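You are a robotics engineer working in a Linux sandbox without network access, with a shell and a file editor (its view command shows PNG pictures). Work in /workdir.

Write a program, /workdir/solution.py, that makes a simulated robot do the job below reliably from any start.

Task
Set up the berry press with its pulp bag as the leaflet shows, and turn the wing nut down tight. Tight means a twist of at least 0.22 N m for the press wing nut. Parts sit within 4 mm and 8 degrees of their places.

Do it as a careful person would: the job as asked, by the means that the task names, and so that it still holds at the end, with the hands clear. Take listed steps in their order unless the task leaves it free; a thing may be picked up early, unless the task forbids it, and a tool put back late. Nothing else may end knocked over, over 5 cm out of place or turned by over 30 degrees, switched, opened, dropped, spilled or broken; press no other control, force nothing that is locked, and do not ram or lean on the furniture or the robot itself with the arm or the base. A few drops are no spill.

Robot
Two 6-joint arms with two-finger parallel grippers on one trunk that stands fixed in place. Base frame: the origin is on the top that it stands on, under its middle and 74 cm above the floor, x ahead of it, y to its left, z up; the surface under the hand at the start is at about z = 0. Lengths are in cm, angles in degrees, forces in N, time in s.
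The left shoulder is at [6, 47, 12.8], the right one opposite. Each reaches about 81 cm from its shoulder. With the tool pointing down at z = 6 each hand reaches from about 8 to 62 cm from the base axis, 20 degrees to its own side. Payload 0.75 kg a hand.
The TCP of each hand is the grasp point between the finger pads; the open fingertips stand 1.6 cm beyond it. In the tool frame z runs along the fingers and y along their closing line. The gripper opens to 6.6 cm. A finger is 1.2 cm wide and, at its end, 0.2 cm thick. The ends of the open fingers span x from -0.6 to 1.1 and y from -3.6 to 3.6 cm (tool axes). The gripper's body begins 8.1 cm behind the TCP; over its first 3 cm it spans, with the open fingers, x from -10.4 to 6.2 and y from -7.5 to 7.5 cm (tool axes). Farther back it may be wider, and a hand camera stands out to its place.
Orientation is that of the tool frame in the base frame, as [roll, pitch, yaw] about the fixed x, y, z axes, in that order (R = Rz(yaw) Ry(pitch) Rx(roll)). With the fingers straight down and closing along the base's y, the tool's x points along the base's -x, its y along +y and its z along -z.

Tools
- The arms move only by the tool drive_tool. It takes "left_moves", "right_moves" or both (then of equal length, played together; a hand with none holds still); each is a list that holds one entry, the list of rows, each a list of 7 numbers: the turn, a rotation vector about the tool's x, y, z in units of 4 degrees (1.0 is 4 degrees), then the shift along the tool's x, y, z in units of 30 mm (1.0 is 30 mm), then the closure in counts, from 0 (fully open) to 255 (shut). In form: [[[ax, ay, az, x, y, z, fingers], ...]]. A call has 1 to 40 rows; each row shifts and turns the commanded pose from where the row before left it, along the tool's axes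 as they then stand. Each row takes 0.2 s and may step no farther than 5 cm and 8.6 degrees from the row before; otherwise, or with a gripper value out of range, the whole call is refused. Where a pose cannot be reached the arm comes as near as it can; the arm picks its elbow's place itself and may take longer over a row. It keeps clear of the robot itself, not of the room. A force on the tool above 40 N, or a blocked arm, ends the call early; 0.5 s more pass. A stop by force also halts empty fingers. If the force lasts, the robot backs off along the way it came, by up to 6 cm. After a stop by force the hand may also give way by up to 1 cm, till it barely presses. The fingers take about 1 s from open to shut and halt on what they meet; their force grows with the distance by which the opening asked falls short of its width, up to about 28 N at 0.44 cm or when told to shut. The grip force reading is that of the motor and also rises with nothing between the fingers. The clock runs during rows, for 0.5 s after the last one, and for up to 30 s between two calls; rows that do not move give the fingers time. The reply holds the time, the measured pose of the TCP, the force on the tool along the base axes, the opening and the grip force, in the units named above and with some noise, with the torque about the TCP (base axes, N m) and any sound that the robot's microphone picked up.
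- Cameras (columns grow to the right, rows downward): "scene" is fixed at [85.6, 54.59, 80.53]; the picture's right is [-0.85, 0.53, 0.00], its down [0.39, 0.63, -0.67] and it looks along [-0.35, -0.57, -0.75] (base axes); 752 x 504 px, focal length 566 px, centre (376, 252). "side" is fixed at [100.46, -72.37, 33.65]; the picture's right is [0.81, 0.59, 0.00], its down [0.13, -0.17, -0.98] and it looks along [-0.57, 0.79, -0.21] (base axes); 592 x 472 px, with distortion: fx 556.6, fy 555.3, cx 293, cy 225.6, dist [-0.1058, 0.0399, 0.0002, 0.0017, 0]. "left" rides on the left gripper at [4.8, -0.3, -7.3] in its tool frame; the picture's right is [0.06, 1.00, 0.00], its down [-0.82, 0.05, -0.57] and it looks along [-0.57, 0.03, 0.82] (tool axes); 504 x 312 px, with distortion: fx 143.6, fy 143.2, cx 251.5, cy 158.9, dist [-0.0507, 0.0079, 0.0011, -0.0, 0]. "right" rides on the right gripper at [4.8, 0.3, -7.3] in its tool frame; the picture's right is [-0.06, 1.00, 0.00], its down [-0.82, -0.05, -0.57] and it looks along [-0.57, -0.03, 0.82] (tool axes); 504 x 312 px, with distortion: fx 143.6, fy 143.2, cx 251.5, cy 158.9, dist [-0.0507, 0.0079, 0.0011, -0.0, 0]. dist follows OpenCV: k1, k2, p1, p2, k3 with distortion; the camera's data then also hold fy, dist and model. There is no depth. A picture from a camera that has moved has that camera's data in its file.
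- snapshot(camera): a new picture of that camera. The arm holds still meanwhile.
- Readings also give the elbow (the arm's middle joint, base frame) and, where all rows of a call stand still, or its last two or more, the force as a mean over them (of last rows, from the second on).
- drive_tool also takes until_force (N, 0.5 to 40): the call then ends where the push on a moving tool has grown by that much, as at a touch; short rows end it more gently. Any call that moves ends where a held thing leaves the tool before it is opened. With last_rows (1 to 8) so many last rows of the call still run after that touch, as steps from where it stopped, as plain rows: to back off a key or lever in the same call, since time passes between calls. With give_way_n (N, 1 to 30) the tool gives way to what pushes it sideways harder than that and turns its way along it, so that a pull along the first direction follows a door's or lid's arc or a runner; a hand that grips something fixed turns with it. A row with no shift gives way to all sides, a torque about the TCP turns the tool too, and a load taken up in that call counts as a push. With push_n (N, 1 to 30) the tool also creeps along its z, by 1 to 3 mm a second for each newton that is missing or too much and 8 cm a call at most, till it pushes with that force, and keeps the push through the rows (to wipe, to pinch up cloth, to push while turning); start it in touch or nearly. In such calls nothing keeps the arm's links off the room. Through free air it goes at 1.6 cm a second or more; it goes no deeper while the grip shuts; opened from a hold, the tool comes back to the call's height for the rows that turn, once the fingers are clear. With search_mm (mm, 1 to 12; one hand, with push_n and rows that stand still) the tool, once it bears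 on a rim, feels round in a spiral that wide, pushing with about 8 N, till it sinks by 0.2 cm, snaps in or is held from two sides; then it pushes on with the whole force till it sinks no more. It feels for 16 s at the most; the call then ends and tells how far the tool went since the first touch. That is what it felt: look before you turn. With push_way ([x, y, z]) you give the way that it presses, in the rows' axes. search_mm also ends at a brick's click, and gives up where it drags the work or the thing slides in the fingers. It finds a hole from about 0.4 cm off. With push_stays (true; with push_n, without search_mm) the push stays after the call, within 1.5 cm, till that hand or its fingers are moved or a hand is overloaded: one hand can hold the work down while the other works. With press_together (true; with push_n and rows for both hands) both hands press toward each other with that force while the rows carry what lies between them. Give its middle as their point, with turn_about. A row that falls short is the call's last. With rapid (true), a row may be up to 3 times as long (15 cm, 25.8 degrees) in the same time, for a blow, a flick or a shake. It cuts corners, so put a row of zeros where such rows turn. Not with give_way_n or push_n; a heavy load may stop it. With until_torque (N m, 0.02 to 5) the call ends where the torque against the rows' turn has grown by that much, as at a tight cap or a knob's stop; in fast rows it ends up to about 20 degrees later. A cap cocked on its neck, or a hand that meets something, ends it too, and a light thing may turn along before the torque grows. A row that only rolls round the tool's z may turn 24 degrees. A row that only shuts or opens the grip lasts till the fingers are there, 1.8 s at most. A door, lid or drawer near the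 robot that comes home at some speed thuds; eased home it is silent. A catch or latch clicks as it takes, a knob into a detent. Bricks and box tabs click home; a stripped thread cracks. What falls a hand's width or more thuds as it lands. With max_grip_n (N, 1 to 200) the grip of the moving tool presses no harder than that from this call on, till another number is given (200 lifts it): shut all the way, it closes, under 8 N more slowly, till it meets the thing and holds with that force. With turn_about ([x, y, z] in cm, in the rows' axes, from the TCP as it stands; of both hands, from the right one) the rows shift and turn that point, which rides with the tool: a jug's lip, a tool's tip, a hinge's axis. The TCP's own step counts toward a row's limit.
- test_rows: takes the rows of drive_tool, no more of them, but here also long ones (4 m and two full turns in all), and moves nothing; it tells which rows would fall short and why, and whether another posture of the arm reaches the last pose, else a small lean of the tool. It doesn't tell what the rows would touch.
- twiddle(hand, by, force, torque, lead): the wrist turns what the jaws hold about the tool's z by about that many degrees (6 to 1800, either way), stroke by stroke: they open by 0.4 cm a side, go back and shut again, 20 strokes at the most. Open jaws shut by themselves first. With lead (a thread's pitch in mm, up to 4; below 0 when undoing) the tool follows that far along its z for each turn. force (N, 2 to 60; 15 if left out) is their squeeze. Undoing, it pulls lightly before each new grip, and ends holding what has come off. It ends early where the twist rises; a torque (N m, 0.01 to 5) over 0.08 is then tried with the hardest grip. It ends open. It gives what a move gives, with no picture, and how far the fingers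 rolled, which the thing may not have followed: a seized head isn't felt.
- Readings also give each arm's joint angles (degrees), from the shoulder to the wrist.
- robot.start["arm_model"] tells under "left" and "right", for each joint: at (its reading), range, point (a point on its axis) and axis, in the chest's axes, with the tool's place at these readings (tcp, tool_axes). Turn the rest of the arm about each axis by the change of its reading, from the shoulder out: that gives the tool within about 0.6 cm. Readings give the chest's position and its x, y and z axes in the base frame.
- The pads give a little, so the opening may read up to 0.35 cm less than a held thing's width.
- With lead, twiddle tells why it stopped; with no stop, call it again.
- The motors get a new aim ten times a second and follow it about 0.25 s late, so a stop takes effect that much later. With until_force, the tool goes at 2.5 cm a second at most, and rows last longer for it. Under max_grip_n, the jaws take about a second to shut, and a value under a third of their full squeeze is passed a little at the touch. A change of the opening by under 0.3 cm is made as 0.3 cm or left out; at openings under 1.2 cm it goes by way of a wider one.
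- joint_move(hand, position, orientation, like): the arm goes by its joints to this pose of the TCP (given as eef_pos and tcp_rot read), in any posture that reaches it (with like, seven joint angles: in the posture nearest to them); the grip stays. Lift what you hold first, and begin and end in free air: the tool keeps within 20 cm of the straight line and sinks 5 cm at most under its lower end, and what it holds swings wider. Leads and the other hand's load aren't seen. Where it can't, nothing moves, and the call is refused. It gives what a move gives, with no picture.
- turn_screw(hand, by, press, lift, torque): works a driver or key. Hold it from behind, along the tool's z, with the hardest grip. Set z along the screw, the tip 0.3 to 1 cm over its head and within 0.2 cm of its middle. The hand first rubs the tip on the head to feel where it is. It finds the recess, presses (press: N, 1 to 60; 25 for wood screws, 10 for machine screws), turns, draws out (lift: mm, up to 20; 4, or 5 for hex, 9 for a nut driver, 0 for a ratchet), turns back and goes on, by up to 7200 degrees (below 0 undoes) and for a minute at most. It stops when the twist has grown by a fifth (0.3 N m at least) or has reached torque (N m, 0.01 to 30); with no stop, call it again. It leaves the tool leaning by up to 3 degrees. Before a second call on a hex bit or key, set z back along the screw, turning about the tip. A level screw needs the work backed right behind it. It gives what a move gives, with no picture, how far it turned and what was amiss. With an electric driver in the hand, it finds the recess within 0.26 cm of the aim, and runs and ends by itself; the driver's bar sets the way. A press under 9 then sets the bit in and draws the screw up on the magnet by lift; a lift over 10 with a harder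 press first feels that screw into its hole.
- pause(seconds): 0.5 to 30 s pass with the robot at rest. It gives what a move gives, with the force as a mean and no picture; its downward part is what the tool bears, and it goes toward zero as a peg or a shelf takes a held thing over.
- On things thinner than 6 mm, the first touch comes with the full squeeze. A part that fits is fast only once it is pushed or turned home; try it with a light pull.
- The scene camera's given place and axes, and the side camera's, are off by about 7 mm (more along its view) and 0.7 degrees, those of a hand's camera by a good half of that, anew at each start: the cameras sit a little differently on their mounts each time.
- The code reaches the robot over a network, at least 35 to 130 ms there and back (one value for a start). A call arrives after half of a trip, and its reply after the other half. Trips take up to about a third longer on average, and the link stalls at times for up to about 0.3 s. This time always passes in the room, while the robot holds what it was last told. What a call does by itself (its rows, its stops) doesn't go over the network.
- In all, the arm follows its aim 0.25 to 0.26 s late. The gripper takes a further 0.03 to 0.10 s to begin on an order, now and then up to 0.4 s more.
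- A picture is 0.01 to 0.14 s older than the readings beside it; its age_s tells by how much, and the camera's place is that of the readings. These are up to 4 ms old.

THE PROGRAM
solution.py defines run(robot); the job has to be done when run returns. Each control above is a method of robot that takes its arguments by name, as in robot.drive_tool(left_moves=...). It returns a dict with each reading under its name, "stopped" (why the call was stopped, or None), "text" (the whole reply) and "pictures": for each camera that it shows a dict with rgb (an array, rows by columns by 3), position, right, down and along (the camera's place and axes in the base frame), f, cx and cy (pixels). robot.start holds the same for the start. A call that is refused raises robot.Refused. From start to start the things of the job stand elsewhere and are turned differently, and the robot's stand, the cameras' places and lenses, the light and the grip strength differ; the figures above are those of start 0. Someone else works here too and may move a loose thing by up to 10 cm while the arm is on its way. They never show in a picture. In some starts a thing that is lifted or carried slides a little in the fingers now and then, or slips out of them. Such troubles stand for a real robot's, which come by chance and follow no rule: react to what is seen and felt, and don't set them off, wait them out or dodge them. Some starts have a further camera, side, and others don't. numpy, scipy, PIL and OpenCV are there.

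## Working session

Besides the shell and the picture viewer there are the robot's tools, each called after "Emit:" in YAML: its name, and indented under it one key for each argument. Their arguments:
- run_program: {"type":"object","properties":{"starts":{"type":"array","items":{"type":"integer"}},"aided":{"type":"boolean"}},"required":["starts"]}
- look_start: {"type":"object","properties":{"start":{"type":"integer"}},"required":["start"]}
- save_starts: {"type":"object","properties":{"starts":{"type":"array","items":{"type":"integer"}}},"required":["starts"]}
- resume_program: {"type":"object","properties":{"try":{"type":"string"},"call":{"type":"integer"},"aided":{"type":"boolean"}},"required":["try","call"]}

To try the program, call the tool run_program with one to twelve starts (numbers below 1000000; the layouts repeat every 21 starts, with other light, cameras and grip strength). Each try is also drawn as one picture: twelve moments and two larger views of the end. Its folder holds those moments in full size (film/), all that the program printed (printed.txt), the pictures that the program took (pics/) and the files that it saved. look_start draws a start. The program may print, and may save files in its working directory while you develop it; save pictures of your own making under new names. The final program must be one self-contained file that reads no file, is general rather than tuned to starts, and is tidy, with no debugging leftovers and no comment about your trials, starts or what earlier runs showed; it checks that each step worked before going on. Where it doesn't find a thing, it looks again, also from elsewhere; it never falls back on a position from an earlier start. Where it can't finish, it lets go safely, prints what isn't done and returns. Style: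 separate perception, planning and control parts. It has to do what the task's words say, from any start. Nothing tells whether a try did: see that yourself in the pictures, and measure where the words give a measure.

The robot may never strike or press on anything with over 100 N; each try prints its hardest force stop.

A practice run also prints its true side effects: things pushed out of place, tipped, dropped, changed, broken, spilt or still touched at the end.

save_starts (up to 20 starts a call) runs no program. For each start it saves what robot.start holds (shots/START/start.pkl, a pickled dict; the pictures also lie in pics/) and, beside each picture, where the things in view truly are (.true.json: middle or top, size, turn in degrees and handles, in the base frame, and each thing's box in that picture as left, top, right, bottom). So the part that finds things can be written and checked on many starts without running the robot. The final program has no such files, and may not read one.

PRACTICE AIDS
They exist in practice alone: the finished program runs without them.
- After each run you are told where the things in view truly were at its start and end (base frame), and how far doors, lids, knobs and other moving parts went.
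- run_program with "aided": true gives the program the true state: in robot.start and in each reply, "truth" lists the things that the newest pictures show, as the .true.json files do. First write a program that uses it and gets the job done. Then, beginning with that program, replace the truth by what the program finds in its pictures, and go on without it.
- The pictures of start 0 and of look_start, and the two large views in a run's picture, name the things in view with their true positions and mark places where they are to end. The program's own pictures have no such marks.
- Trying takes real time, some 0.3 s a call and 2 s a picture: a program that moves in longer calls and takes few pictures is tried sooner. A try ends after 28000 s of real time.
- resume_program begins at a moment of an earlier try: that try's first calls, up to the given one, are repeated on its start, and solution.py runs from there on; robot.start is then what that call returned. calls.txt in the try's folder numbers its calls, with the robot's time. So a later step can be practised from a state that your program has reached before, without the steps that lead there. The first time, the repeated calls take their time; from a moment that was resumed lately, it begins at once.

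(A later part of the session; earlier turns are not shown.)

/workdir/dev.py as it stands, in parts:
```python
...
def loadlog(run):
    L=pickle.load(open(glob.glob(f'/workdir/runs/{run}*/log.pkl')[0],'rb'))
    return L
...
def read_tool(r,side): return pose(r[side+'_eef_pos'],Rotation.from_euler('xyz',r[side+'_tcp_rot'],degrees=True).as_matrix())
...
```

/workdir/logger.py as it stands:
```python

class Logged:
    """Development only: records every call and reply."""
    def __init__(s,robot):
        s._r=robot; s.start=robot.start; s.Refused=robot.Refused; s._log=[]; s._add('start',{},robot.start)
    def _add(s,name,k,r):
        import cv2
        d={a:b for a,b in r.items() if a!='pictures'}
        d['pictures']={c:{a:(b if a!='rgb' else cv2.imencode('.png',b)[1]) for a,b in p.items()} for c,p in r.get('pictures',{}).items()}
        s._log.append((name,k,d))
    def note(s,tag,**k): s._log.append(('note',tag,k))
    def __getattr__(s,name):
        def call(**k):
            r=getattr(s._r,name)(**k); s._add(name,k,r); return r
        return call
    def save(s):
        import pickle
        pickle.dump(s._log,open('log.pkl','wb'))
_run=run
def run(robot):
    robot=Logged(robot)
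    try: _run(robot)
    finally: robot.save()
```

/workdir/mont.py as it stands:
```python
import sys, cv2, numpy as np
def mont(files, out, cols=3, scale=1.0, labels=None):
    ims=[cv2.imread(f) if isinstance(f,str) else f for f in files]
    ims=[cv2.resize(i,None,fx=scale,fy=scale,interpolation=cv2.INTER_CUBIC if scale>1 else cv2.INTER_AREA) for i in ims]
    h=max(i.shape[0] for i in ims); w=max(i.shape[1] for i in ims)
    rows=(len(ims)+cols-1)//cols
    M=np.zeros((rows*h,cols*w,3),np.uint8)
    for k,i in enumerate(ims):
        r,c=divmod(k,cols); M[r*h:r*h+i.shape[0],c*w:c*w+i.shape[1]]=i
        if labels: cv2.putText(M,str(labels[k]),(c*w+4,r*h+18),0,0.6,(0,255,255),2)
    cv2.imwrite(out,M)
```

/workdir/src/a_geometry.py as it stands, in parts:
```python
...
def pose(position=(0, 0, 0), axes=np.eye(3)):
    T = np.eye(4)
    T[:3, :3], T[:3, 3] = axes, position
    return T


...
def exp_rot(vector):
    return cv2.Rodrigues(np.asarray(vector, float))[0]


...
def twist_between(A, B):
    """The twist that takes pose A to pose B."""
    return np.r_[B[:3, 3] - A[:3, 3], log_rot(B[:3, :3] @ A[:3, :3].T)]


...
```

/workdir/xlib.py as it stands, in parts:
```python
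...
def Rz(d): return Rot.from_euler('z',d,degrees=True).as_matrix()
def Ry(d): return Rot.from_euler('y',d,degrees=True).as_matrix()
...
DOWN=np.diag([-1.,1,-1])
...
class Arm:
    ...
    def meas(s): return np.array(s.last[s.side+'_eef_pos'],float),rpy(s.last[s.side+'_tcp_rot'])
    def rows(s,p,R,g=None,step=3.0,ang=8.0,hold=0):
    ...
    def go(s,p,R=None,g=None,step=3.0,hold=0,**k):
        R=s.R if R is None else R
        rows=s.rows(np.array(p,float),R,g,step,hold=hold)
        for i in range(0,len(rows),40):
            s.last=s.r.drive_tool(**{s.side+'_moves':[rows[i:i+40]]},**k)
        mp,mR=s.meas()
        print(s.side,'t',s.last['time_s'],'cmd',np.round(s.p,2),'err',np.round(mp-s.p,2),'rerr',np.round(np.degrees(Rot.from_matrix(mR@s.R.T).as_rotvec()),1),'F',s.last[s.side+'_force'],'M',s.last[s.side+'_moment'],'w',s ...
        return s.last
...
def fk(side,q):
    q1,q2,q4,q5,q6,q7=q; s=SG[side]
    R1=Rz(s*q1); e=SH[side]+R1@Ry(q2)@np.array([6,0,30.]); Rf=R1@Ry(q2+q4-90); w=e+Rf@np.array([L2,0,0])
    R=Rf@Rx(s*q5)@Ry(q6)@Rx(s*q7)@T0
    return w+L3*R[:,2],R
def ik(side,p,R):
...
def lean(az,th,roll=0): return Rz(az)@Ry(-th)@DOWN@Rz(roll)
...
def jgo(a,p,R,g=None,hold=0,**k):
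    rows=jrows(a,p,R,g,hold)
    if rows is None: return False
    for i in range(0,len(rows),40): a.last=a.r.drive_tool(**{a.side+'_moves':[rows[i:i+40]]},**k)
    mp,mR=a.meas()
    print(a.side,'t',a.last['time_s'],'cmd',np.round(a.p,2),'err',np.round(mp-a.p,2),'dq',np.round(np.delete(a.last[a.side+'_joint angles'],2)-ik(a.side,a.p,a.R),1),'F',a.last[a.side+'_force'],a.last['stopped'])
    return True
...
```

```bash
cd /workdir; export OMP_NUM_THREADS=1 OPENBLAS_NUM_THREADS=1; cat > t7.py <<'E'
from dev import *
import xlib
def jac(side,q):
    T=pose(*xlib.fk(side,q)); return np.stack([twist_between(T,pose(*xlib.fk(side,q+0.01*e)))/0.01 for e in np.eye(6)],1)
def grav(side,q):
    # heights of elbow, wrist, tcp derivative per rad (m)
    def h(q):
        p,R=xlib.fk(side,q); w=p-20*R[:,2]; e=xlib.Ry(q[1])@np.array([6,0,30.]); return np.array([e[2],w[2],p[2],R[2,0]*10])
    return np.stack([(h(q+.01*e)-h(q))/.01*57.3/100 for e in np.eye(6)])
for run in ('006_start0','006_start21','006_start42'):
  L=loadlog(run)
  for side in ('left','right'):
    D=[]; r0=L[0][2]
    T=read_tool(r0,side); T=pose(T[:3,3]+[0,0,.8],DOWN); qprev=np.delete(r0[side+'_joint angles'],2)
    for name,k,r in L[1:]:
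        if name=='drive_tool' and side+'_moves' in k:
            for row in k[side+'_moves'][0]: T=T@pose(np.array(row[3:6])*3,exp_rot(np.radians(np.array(row[:3])*4)))
            qc=xlib.ik(side,T[:3,3],T[:3,:3]); q=np.delete(r[side+'_joint angles'],2); J=jac(side,q)*57.3
            tau=J[:3].T@np.array(r[side+'_force'])/100+J[3:].T@np.array(r[side+'_moment'])
            D.append((q-qc,q-qprev,tau,grav(side,q),len(k[side+'_moves'][0]))); qprev=q
    dq,mv,tau,G,n=map(np.array,zip(*D))
    s=f'{run[-7:]} {side}'
    for j in range(6):
        m=np.abs(mv[:,j])>1.0
        A=np.c_[np.ones(m.sum()),np.sign(mv[m,j]),mv[m,j]/n[m],G[m,j]]; x=np.linalg.solve(A.T@A+1e-3*np.eye(7),A.T@dq[m,j]); 
        A2=np.c_[np.ones(len(dq)),tau[:,j],G[:,j]]; y=np.linalg.solve(A2.T@A2+1e-3*np.eye(6),A2.T@dq[:,j])
        if run!='006_start42': print(s,j,x,'rms %.2f'%(A@x-dq[m,j]).std(),'| deg/Nm',y[:2],'rms %.2f'%(A2@y-dq[:,j]).std(),'|tau| %.2f'%np.median(np.abs(tau[m,j])))
E
python3 t7.py
```

```text
_start0 left 0 [ 0.04 -0.2   0.02  0.   -0.   -0.    0.  ] rms 0.11 | deg/Nm [0.09 0.01] rms 0.18 |tau| 0.64
_start0 left 1 [ 0.04 -0.77  0.01  1.57 -0.98 -1.88 -0.44] rms 0.25 | deg/Nm [-7.55 -0.03] rms 0.54 |tau| 1.17
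_start0 left 2 [ 2.94 -0.71  0.01  0.    6.6   1.09  0.34] rms 0.32 | deg/Nm [-0.09  0.2 ] rms 0.39 |tau| 2.95
_start0 left 3 [ 0.21 -0.17 -0.03  0.    0.   -1.19  0.94] rms 0.30 | deg/Nm [ 0.21 -0.45] rms 0.29 |tau| 0.16
_start0 left 4 [-0.03 -0.08 -0.05  0.    0.   -2.37 -2.39] rms 0.31 | deg/Nm [-0.05 -0.05] rms 0.34 |tau| 2.00
_start0 left 5 [-0.4  -0.42  0.    0.    0.   -0.   -4.33] rms 0.32 | deg/Nm [-0.39  4.04] rms 0.29 |tau| 0.09
_start0 right 0 [-0.02 -0.27  0.06  0.   -0.   -0.    0.  ] rms 0.12 | deg/Nm [0.01 0.08] rms 0.17 |tau| 0.53
_start0 right 1 [-0.64 -0.65 -0.06  1.52 -5.42  0.79  2.17] rms 0.23 | deg/Nm [-5.48  0.07] rms 0.61 |tau| 0.71
_start0 right 2 [ 1.52 -0.41 -0.02  0.    7.54 -2.59 -6.22] rms 0.40 | deg/Nm [-0.77  0.13] rms 0.43 |tau| 3.16
_start0 right 3 [ 0.32 -0.06 -0.07  0.    0.   -4.42 -1.71] rms 0.30 | deg/Nm [ 0.32 -0.23] rms 0.33 |tau| 0.25
_start0 right 4 [ 0.22 -0.06 -0.03  0.    0.   -2.41  3.6 ] rms 0.28 | deg/Nm [ 0.26 -0.01] rms 0.31 |tau| 2.11
_start0 right 5 [-0.7  -0.27 -0.04  0.    0.    0.    9.43] rms 0.35 | deg/Nm [-0.7   3.54] rms 0.41 |tau| 0.07
start21 left 0 [ 0.19 -0.17  0.01  0.   -0.   -0.    0.  ] rms 0.18 | deg/Nm [0.23 0.01] rms 0.20 |tau| 0.46
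start21 left 1 [ 1.4  -0.91  0.12 -7.25  6.88 -3.31 -1.61] rms 0.27 | deg/Nm [-0.83  0.07] rms 0.62 |tau| 0.61
start21 left 2 [ 0.63 -0.5  -0.04  0.   -4.3   3.28  3.62] rms 0.52 | deg/Nm [-2.09  0.14] rms 0.61 |tau| 3.00
start21 left 3 [-0.02 -0.15  0.01  0.    0.    1.02  5.95] rms 0.26 | deg/Nm [-0.05  0.06] rms 0.25 |tau| 0.22
start21 left 4 [-0.43 -0.18 -0.01  0.    0.   -3.82 -2.18] rms 0.33 | deg/Nm [-0.46 -0.  ] rms 0.39 |tau| 2.03
start21 left 5 [-0.11 -0.23 -0.01  0.    0.    0.   -1.25] rms 0.33 | deg/Nm [-0.1   2.54] rms 0.33 |tau| 0.08
start21 right 0 [-0.01 -0.31  0.04  0.   -0.   -0.   -0.  ] rms 0.15 | deg/Nm [0.06 0.03] rms 0.25 |tau| 0.88
start21 right 1 [  8.17  -0.95   0.08 -33.15  24.34   2.84   7.08] rms 0.41 | deg/Nm [6.47 0.09] rms 0.76 |tau| 0.59
start21 right 2 [-21.5   -0.64   0.08   0.   -66.28  -6.4  -10.97] rms 0.68 | deg/Nm [-23.9    0.18] rms 0.64 |tau| 2.67
start21 right 3 [ 0.21 -0.04 -0.06  0.   -0.   -5.81 -2.68] rms 0.17 | deg/Nm [ 0.22 -0.13] rms 0.23 |tau| 0.27
start21 right 4 [ 0.22 -0.03 -0.05  0.    0.    0.58  6.25] rms 0.65 | deg/Nm [ 0.1  -0.04] rms 0.60 |tau| 1.91
start21 right 5 [-0.63 -0.33 -0.03  0.    0.   -0.   19.29] rms 0.41 | deg/Nm [-0.63  3.76] rms 0.46 |tau| 0.07
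```

```bash
cd /workdir; sed -i 's/^\(\s*\)print(a.side,/\1if VERB: print(a.side,/; s/^\(\s*\)print(s.side,/\1if VERB: print(s.side,/' xlib.py; sed -i '2a VERB=False' xlib.py; cat >> xlib.py <<'E'
def sync(a,p,R):
    a.last=a.r.joint_move(hand=a.side,position=[float(v) for v in p],orientation=[float(v) for v in Rot.from_matrix(R).as_euler('xyz',degrees=True)])
    a.p=np.array(p,float); a.R=R.copy(); return a.last
def qm(a): return np.delete(a.last[a.side+'_joint angles'],2)
E
cat > ex4.py <<'E'
def run(robot):
    L=Arm(robot,'left'); R=Arm(robot,'right')
    L.go(L.p+[0,20,0])
    r=sync(R,[42,-12,26],lean(50,40)); open('t.txt','w').write(r['text'])
    a=R; p0=np.array([40.,-2,24]); R0=lean(53,40)
    def rec(tag): robot.note(tag,p=a.p.copy(),R=a.R.copy(),qc=ik(a.side,a.p,a.R),q=qm(a),m=a.meas(),F=a.last[a.side+'_force'],M=a.last[a.side+'_moment'])
    jgo(a,p0+[0,0,3],R0); jgo(a,p0,R0); rec('start')
    e=Rz(53)
    for name,d in (('z',e[:,2]),('rad',e[:,0]),('tan',e[:,1])):
        for s in [1]*10+[-1]*20+[1]*10:
            a.go(a.p+0.2*s*d); rec(name)
    rng=np.random.default_rng(0)
    amp=np.array([.6,1.5,1.2,1,.8,1.2])
    for mode in ('plain','dither','dither2'):
      for k in range(8):
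        d=rng.normal(0,1,3); d*=3/np.linalg.norm(d); d[0]=min(d[0],1.5); d[1]=min(d[1],1.5)
        jgo(a,p0+d,R0); jgo(a,p0,R0)
        if mode!='plain':
            q0=ik(a.side,p0,R0); rows=[]
            for g in ([1,-.85,.7,-.55,.4,-.25,0] if mode=='dither' else [1,1,-.85,-.85,.7,.7,-.55,-.55,.4,.4,0]): rows+=a.rows(*fk(a.side,q0+g*amp*[1,1,-1,1,1,1]),step=4.9,ang=8.5)
            a.last=robot.drive_tool(right_moves=[rows])
        rec(mode)
    # is the base fixed?
    sync(a,[36,-12,14],lean(53,20)); a.go(a.p,g=255,hold=1)
    jgo(a,[40.2,-12,12],lean(53,20)); jgo(a,[40.2,-12,4.9],lean(53,20)); rec('pre')
    r=a.go([40.2,-6,4.9],step=0.3,until_force=15); rec('push'); open('t.txt','a').write(r['text'])
    r=robot.snapshot(camera='scene'); print([t for t in r['truth'] if 'base' in t['name']])
    a.go(a.p+[0,-2,0]); rec('back'); a.go(a.p+[0,0,10]); rec('up')
E
cat xlib.py ex4.py logger.py > solution.py
```

```text
(no output)
```

Emit:
run_program:
  starts: [21]
  aided: true

```text
start 21: the program ran to its end; ended at 187 s after 196 calls; force stops 0; side effects: none; picture: runs/007_start21/film.png
truly, at the start (base frame, cm): berry press base middle [40.2, -1.3, 9.3], turned 87.0 degrees; drain grate middle [53.1, -13.5, 2.2], turned 87.0 degrees; berry pulp bag middle [51.0, -31.5, 2.9], turned 25.0 degrees; slatted press drum middle [35.6, -22.1, 4.4], turned 87.0 degrees; half-round press plate middle [33.9, 16.0, 2.5], turned 87.0 degrees; press block middle [39.5, 25.0, 1.9], turned 89.0 degrees; half-round press plate middle [52.3, 15.6, 2.5], turned 103.0 degrees; press block middle [29.7, 29.8, 1.9], turned -81.0 degrees; press yoke middle [57.2, -2.7, 2.2], turned 30.0 degrees; thrust ring middle [41.1, 31.1, 1.4], turned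 -81.0 degrees; press wing nut middle [50.6, 34.9, 1.7], turned -98.0 degrees; leaflet middle [18.3, -0.2, 14.2], turned 87.0 degrees; project board middle [34.7, -1.0, 0.5], turned 87.0 degrees
truly, at the end (base frame, cm): berry press base middle [40.2, -1.3, 9.3], turned 87.0 degrees; drain grate middle [53.1, -13.5, 2.2], turned 87.0 degrees; berry pulp bag middle [51.0, -31.5, 2.9], turned 25.0 degrees; slatted press drum middle [35.6, -22.1, 4.4], turned 87.0 degrees; half-round press plate middle [33.9, 16.0, 2.5], turned 87.0 degrees; press block middle [39.5, 25.0, 1.9], turned 89.0 degrees; half-round press plate middle [52.3, 15.6, 2.5], turned 103.0 degrees; press block middle [29.7, 29.8, 1.9], turned -81.0 degrees; press yoke middle [57.2, -2.7, 2.2], turned 30.0 degrees; thrust ring middle [41.1, 31.1, 1.4], turned -81.0 degrees; press wing nut middle [50.6, 34.9, 1.7], turned -98.0 degrees; project board middle [34.7, -1.0, 0.5], turned 87.0 degrees; leaflet middle [18.3, -0.2, 14.2], turned 87.0 degrees
[{'name': 'berry press base', 'centre': [40.2, -1.3, 9.3], 'size': [15.8, 15.8, 16.8], 'yaw': 87.0, 'tilt': 0, 'foot_top_z': [0.9, 17.7]}]
```

```bash
cd /workdir; export OMP_NUM_THREADS=1; cat runs/007*/t.txt | grep -v '^left\|chest'; python3 - <<'E'
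from dev import *
import xlib
L=loadlog('007'); e=xlib.Rz(53)
n=0
for x in L:
    if x[0]=='note':
        k=x[2]; n+=1
        if x[1] in('z','rad','tan') and n%2: continue
        print(x[1],(k['p']-[40,-2,24])@e,(k['m'][0]-[40,-2,24])@e,'dq',np.round(k['q']-k['qc'],1),np.round(k['F']@e))
E
```

```text
time_s: 4.0
right_eef_pos: [42.05, -11.71, 24.46]
right_tcp_rot: [179.5, 37.8, -130.2]
right_force: [8.3, 8.9, 3.0]
right_moment: [-0.16, 0.14, -0.09]
right_gripper_width: 6.61
right_finger_force: 0.1
right_joint angles: [42.4, 4.6, 0.0, 89.1, 6.7, 48.9, -10.3]
right_elbow: [12.18, -41.42, 42.2]
right_eef_pos: [40.1, -10.34, 3.88]
right_tcp_rot: [-180.0, 18.4, -127.2]
right_force: [5.4, 5.3, 1.6]
right_moment: [-0.1, 0.12, -0.06]
right_gripper_width: 0.0
right_finger_force: 25.8
right_joint angles: [46.3, 24.3, 0.0, 95.4, 3.1, 42.1, -8.6]
right_elbow: [18.29, -34.19, 37.71]
right joints allow a turn about the tool's z of: [180.0, -160.0]
stopped in row 11 (right hand): the force on the tool changed by as much as was asked; the commanded pose now lies on the row's line, as far along as the tool got
start [-0. -0.  0.] [-0.12 -0.1  -0.57] dq [-0.   0.4  0.1 -0.4  0.4  0.1] [ 2. -0.  4.]
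z [-0.  -0.   0.2] [-0.16 -0.11 -0.78] dq [-0.   0.5  0.7 -0.4 -0.1  0.1] [-6. -0.  0.]
z [-0.  -0.   0.6] [-0.33 -0.11 -0.8 ] dq [-0.   0.5  1.3 -0.4 -0.1  0.1] [-10.  -0.  -4.]
z [-0. -0.  1.] [-0.25 -0.11 -0.34] dq [-0.   0.5  1.2 -0.4 -0.2  0.1] [-12.  -0.  -5.]
z [-0.  -0.   1.4] [-0.19 -0.09  0.09] dq [-0.   0.6  1.  -0.3 -0.   0.1] [-12.   1.  -6.]
z [-0.  -0.   1.8] [-0.16 -0.11  0.48] dq [-0.   0.7  0.9 -0.3 -0.   0.1] [-11.  -0.  -5.]
z [-0.  -0.   1.8] [-0.16 -0.1   0.68] dq [-0.   0.7  0.5 -0.3  0.4  0.1] [-7. -0.  0.]
z [-0.  -0.   1.4] [-0.   -0.08  0.64] dq [-0.   0.7  0.  -0.3  0.4  0.1] [ 3. -0.  5.]
z [-0. -0.  1.] [-0.01 -0.09  0.29] dq [-0.   0.7 -0.1 -0.3  0.4  0.1] [ 3. -1.  4.]
z [-0.  -0.   0.6] [-0.02 -0.11 -0.16] dq [-0.   0.7  0.1 -0.3  0.4  0.1] [4. 0. 4.]
z [-0.  -0.   0.2] [-0.07 -0.09 -0.62] dq [-0.   0.7  0.1 -0.3  0.5  0.1] [ 5. -1.  4.]
z [-0.  -0.  -0.2] [-0.07 -0.1  -1.09] dq [-0.   0.7  0.2 -0.3  0.3  0.1] [4. 0. 4.]
z [-0.  -0.  -0.6] [-0.16 -0.09 -1.59] dq [-0.   0.7  0.5 -0.3  0.3  0.1] [ 5. -1.  4.]
z [-0. -0. -1.] [-0.09 -0.09 -1.71] dq [-0.   0.6  0.1 -0.4  0.4  0.1] [ 3. -0.  4.]
z [-0.  -0.  -1.4] [-0.1  -0.11 -2.05] dq [-0.   0.6  0.2 -0.4  0.3  0.1] [ 2. -0.  5.]
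z [-0.  -0.  -1.8] [-0.12 -0.09 -2.31] dq [-0.   0.5  0.  -0.4  0.5  0.1] [ 2. -0.  4.]
z [-0.  -0.  -1.8] [-0.22 -0.13 -2.74] dq [-0.   0.5  0.7 -0.4  0.1  0.1] [-4.  0. -1.]
z [-0.  -0.  -1.4] [-0.29 -0.11 -2.6 ] dq [-0.   0.6  1.  -0.4  0.   0.1] [-12.  -0.  -4.]
z [-0. -0. -1.] [-0.28 -0.11 -2.31] dq [-0.   0.6  1.  -0.4  0.1  0.1] [-10.  -1.  -4.]
z [-0.  -0.  -0.6] [-0.27 -0.11 -1.98] dq [-0.   0.7  1.  -0.4  0.1  0.1] [-11.  -1.  -5.]
z [-0.  -0.  -0.2] [-0.19 -0.11 -1.43] dq [-0.   0.7  0.7 -0.4  0.2  0.1] [-12.  -0.  -3.]
rad [ 0.2 -0.   0. ] [-0.09 -0.09 -1.25] dq [-0.   0.5  1.1 -0.4  0.   0.1] [-12.  -0.  -4.]
rad [ 0.6 -0.   0. ] [ 0.33 -0.11 -1.22] dq [-0.   0.6  1.  -0.4  0.1  0.1] [-12.  -1.  -4.]
rad [ 1. -0.  0.] [ 0.75 -0.13 -1.21] dq [-0.   0.5  0.9 -0.4  0.2  0.1] [-12.   0.  -5.]
rad [ 1.4 -0.   0. ] [ 1.15 -0.11 -1.34] dq [-0.   0.6  1.2 -0.4 -0.2  0.1] [-14.  -0.  -4.]
rad [ 1.8 -0.   0. ] [ 1.48 -0.1  -1.35] dq [-0.   0.4  1.4 -0.4 -0.2  0.1] [-12.  -0.  -4.]
rad [ 1.8 -0.   0. ] [ 1.72 -0.09 -1.38] dq [-0.   0.9  0.7 -0.3  0.1  0.1] [-1. -1.  1.]
rad [ 1.4 -0.   0. ] [ 1.58 -0.09 -1.92] dq [-0.   1.8  0.2 -0.3  0.1  0.1] [13.  1.  2.]
rad [ 1. -0.  0.] [ 1.1  -0.08 -2.13] dq [-0.   1.8  0.5 -0.2  0.1  0.1] [15.  1.  3.]
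rad [ 0.6 -0.   0. ] [ 0.76 -0.06 -2.23] dq [-0.   2.   0.5 -0.2  0.1  0.1] [16.  0.  3.]
rad [ 0.2 -0.   0. ] [ 0.31 -0.07 -2.07] dq [-0.   1.8  0.4 -0.2  0.1  0.1] [14. -0.  2.]
rad [-0.2 -0.   0. ] [ 0.08 -0.08 -1.99] dq [-0.   2.2 -0.2 -0.3  0.4  0.1] [14. -1.  2.]
rad [-0.6  0.   0. ] [-0.4  -0.1  -1.97] dq [-0.   1.9 -0.  -0.3  0.3  0.1] [15. -0.  3.]
rad [-1.  0.  0.] [-0.87 -0.09 -1.94] dq [-0.   1.8  0.2 -0.3  0.2  0.1] [14.  0.  3.]
rad [-1.4  0.   0. ] [-1.17 -0.08 -1.94] dq [-0.   1.9  0.  -0.3  0.3  0.1] [13. -1.  3.]
rad [-1.8  0.   0. ] [-1.72 -0.08 -1.81] dq [-0.   1.6  0.2 -0.3  0.4  0.1] [13. -1.  3.]
rad [-1.8  0.   0. ] [-1.9  -0.09 -1.85] dq [-0.   1.3  0.8 -0.3  0.2  0.1] [ 2. -0. -2.]
rad [-1.4  0.   0. ] [-1.72 -0.08 -1.41] dq [-0.   0.5  1.2 -0.3 -0.1  0.1] [-11.   1.  -4.]
rad [-1.  0.  0.] [-1.32 -0.09 -1.3 ] dq [-0.   0.4  1.2 -0.3 -0.1  0.1] [-11.  -1.  -4.]
rad [-0.6  0.   0. ] [-0.86 -0.1  -1.2 ] dq [-0.   0.5  1.  -0.3  0.1  0.1] [-10.  -0.  -5.]
rad [-0.2 -0.   0. ] [-0.5  -0.09 -1.35] dq [-0.   0.4  1.4 -0.3 -0.3  0.1] [-12.  -0.  -4.]
tan [-0.   0.2  0. ] [-0.34 -0.08 -1.29] dq [-0.3  0.3  1.4 -0.3 -0.2 -0.1] [-10.  -1.  -2.]
tan [-0.   0.6  0. ] [-0.27  0.36 -1.29] dq [-0.2  0.5  1.2 -0.3 -0.2 -0. ] [-13.  -1.  -3.]
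tan [0. 1. 0.] [-0.23  0.65 -1.23] dq [-0.3  0.6  0.9 -0.2  0.1 -0.1] [-11.  -1.  -5.]
tan [0.  1.4 0. ] [-0.22  1.14 -1.27] dq [-0.1  0.7  0.8 -0.2  0.1 -0.1] [-10.  -0.  -3.]
tan [0.  1.8 0. ] [-0.22  1.52 -1.25] dq [-0.3  0.6  0.9 -0.1  0.1 -0.1] [-7. -2. -3.]
tan [0.  1.8 0. ] [-0.24  1.63 -1.25] dq [-0.1  0.6  0.9 -0.4  0.1  0.2] [-8. -1. -3.]
tan [0.  1.4 0. ] [-0.23  1.75 -1.28] dq [ 0.5  0.7  0.8 -0.3  0.1  0.4] [-5.  1. -1.]
tan [0. 1. 0.] [-0.2   1.25 -1.26] dq [ 0.3  0.7  0.8 -0.1  0.1  0.2] [-6.  1. -2.]
tan [-0.   0.6  0. ] [-0.21  0.84 -1.24] dq [ 0.3  0.7  0.8 -0.1  0.1  0.2] [-12.   1.  -4.]
tan [-0.   0.2  0. ] [-0.17  0.45 -1.22] dq [ 0.3  0.7  0.7 -0.2  0.2  0.2] [-9.  2. -2.]
tan [-0.  -0.2  0. ] [-0.18  0.11 -1.21] dq [ 0.4  0.7  0.7 -0.2  0.2  0.3] [-9.  2. -2.]
tan [-0.  -0.6  0. ] [-0.19 -0.33 -1.26] dq [ 0.3  0.7  0.7 -0.3  0.2  0.3] [-7.  2. -2.]
tan [-0. -1.  0.] [-0.18 -0.79 -1.3 ] dq [ 0.3  0.8  0.7 -0.1  0.2  0.1] [-9.  2. -3.]
tan [-0.  -1.4  0. ] [-0.19 -1.07 -1.28] dq [ 0.4  0.8  0.7 -0.3  0.2  0.4] [-8.  1. -2.]
tan [-0.  -1.8  0. ] [-0.23 -1.45 -1.29] dq [ 0.5  0.7  0.8 -0.2  0.2  0.4] [-3.  1.  0.]
tan [-0.  -1.8  0. ] [-0.24 -1.64 -1.3 ] dq [ 0.2  0.7  0.8 -0.   0.2 -0. ] [-8.  1. -3.]
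tan [-0.  -1.4  0. ] [-0.25 -1.66 -1.29] dq [-0.3  0.8  0.7  0.   0.3 -0.2] [-9. -2. -2.]
tan [-0. -1.  0.] [-0.21 -1.21 -1.3 ] dq [-0.2  0.8  0.7 -0.1  0.3 -0.2] [-4. -1. -1.]
tan [-0.  -0.6  0. ] [-0.21 -0.96 -1.31] dq [-0.4  0.8  0.7  0.   0.3 -0.4] [-4. -1. -0.]
tan [-0.  -0.2  0. ] [-0.19 -0.48 -1.3 ] dq [-0.2  0.8  0.7 -0.   0.3 -0.2] [-4. -1. -0.]
plain [-0. -0.  0.] [-0.06 -0.21 -0.99] dq [-0.2  0.8  0.3  0.   0.3 -0.3] [ 4. -1.  4.]
plain [-0. -0.  0.] [-0.41 -0.28 -1.41] dq [-0.4  0.4  1.4  0.2  0.1 -0.5] [-12.  -0.  -3.]
plain [-0. -0.  0.] [ 0.11 -0.28 -2.21] dq [-0.3  1.8  0.9  0.  -0.4 -0.3] [13. -1.  2.]
plain [-0. -0.  0.] [-0.5   0.38 -1.2 ] dq [ 0.5  0.   1.6 -0.5 -0.1  0.6] [-13.   1.  -4.]
plain [-0. -0.  0.] [-0.31  0.29 -1.18] dq [ 0.4  0.4  1.1 -0.4  0.   0.5] [-12.   1.  -4.]
plain [-0. -0.  0.] [-0.35  0.37 -1.47] dq [ 0.5  0.4  1.7 -0.3 -0.5  0.4] [-12.   1.  -4.]
plain [-0. -0.  0.] [ 0.19  0.26 -2.11] dq [ 0.3  2.   0.3 -0.1  0.1  0.1] [14.  2.  3.]
plain [-0. -0.  0.] [ 0.23 -0.2  -1.84] dq [-0.3  1.9  0.1  0.2  0.1 -0.6] [ 8. -1.  2.]
dither [-0. -0.  0.] [ 0.12 -0.05 -1.86] dq [-0.   1.8  0.1  0.   0.4  0. ] [ 8. -0.  0.]
dither [-0. -0.  0.] [ 0.17  0.1  -1.46] dq [-0.   1.6 -0.3  0.2  0.6 -0.3] [2. 1. 0.]
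dither [-0. -0.  0.] [ 0.04  0.16 -1.63] dq [ 0.1  1.4  0.4  0.2  0.1 -0.3] [-3. -1. -2.]
dither [-0. -0.  0.] [ 0.03  0.04 -1.77] dq [ 0.1  1.5  0.5 -0.1  0.1  0.2] [10. -0.  2.]
dither [-0. -0.  0.] [ 0.17  0.06 -1.64] dq [ 0.1  1.5  0.4  0.  -0.2 -0.1] [10.  1.  3.]
dither [-0. -0.  0.] [-0.06  0.13 -1.69] dq [0.1 1.4 0.4 0.  0.4 0. ] [-6.  1. -4.]
dither [-0. -0.  0.] [ 0.06  0.16 -2.02] dq [ 0.2  1.6  0.6  0.   0.1 -0.2] [ 5.  0. -2.]
dither [-0. -0.  0.] [-0.18  0.16 -1.96] dq [ 0.2  1.2  1.  -0.3  0.2  0.1] [-5. -1. -4.]
dither2 [-0. -0.  0.] [-0.21 -0.22 -1.71] dq [-0.3  1.   1.   0.1  0.3  0. ] [-0. -1. -2.]
dither2 [-0. -0.  0.] [ 0.1  -0.2  -1.67] dq [-0.1  1.5  0.3 -0.4  0.1  0.1] [10. -2.  3.]
dither2 [-0. -0.  0.] [-0.18 -0.1  -1.69] dq [-0.1  1.   1.  -0.1  0.  -0.2] [-3. -2. -2.]
dither2 [-0. -0.  0.] [-0.13 -0.17 -1.31] dq [-0.2  0.9  0.6  0.1  0.2 -0.1] [ 1. -0.  1.]
dither2 [-0. -0.  0.] [-0.14 -0.1  -1.71] dq [-0.1  1.1  0.9 -0.1  0.   0. ] [-3. -0. -2.]
dither2 [-0. -0.  0.] [ 0.16 -0.27 -1.76] dq [-0.3  1.7  0.1  0.2  0.3 -0.3] [ 0. -1. -1.]
dither2 [-0. -0.  0.] [-0.09 -0.09 -1.66] dq [-0.   1.2  0.6 -0.3  0.3  0.3] [-7. -0. -4.]
dither2 [-0. -0.  0.] [-0.03  0.01 -1.53] dq [-0.   1.4  0.1  0.   0.7  0.3] [-4.  1. -3.]
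pre [ -7.87  -6.18 -19.1 ] [ -8.13  -6.21 -19.5 ] dq [-0.1  0.4  0.2  0.1  0.1 -0. ] [1. 1. 4.]
push [ -3.07  -2.57 -19.1 ] [ -6.6   -5.1  -20.12] dq [-3.5 -3.8  8.3  1.5 -2.8 -4.4] [ 7. -1.  2.]
back [ -4.67  -3.77 -19.1 ] [ -8.17  -6.09 -20.7 ] dq [-3.5 -2.8  7.7  1.9 -2.6 -4.8] [12. -1. -2.]
up [-4.67 -3.77 -9.1 ] [ -8.27  -6.02 -11.27] dq [-3.5 -3.6  9.3  1.6 -2.8 -4.5] [ 1. -0. -5.]
```

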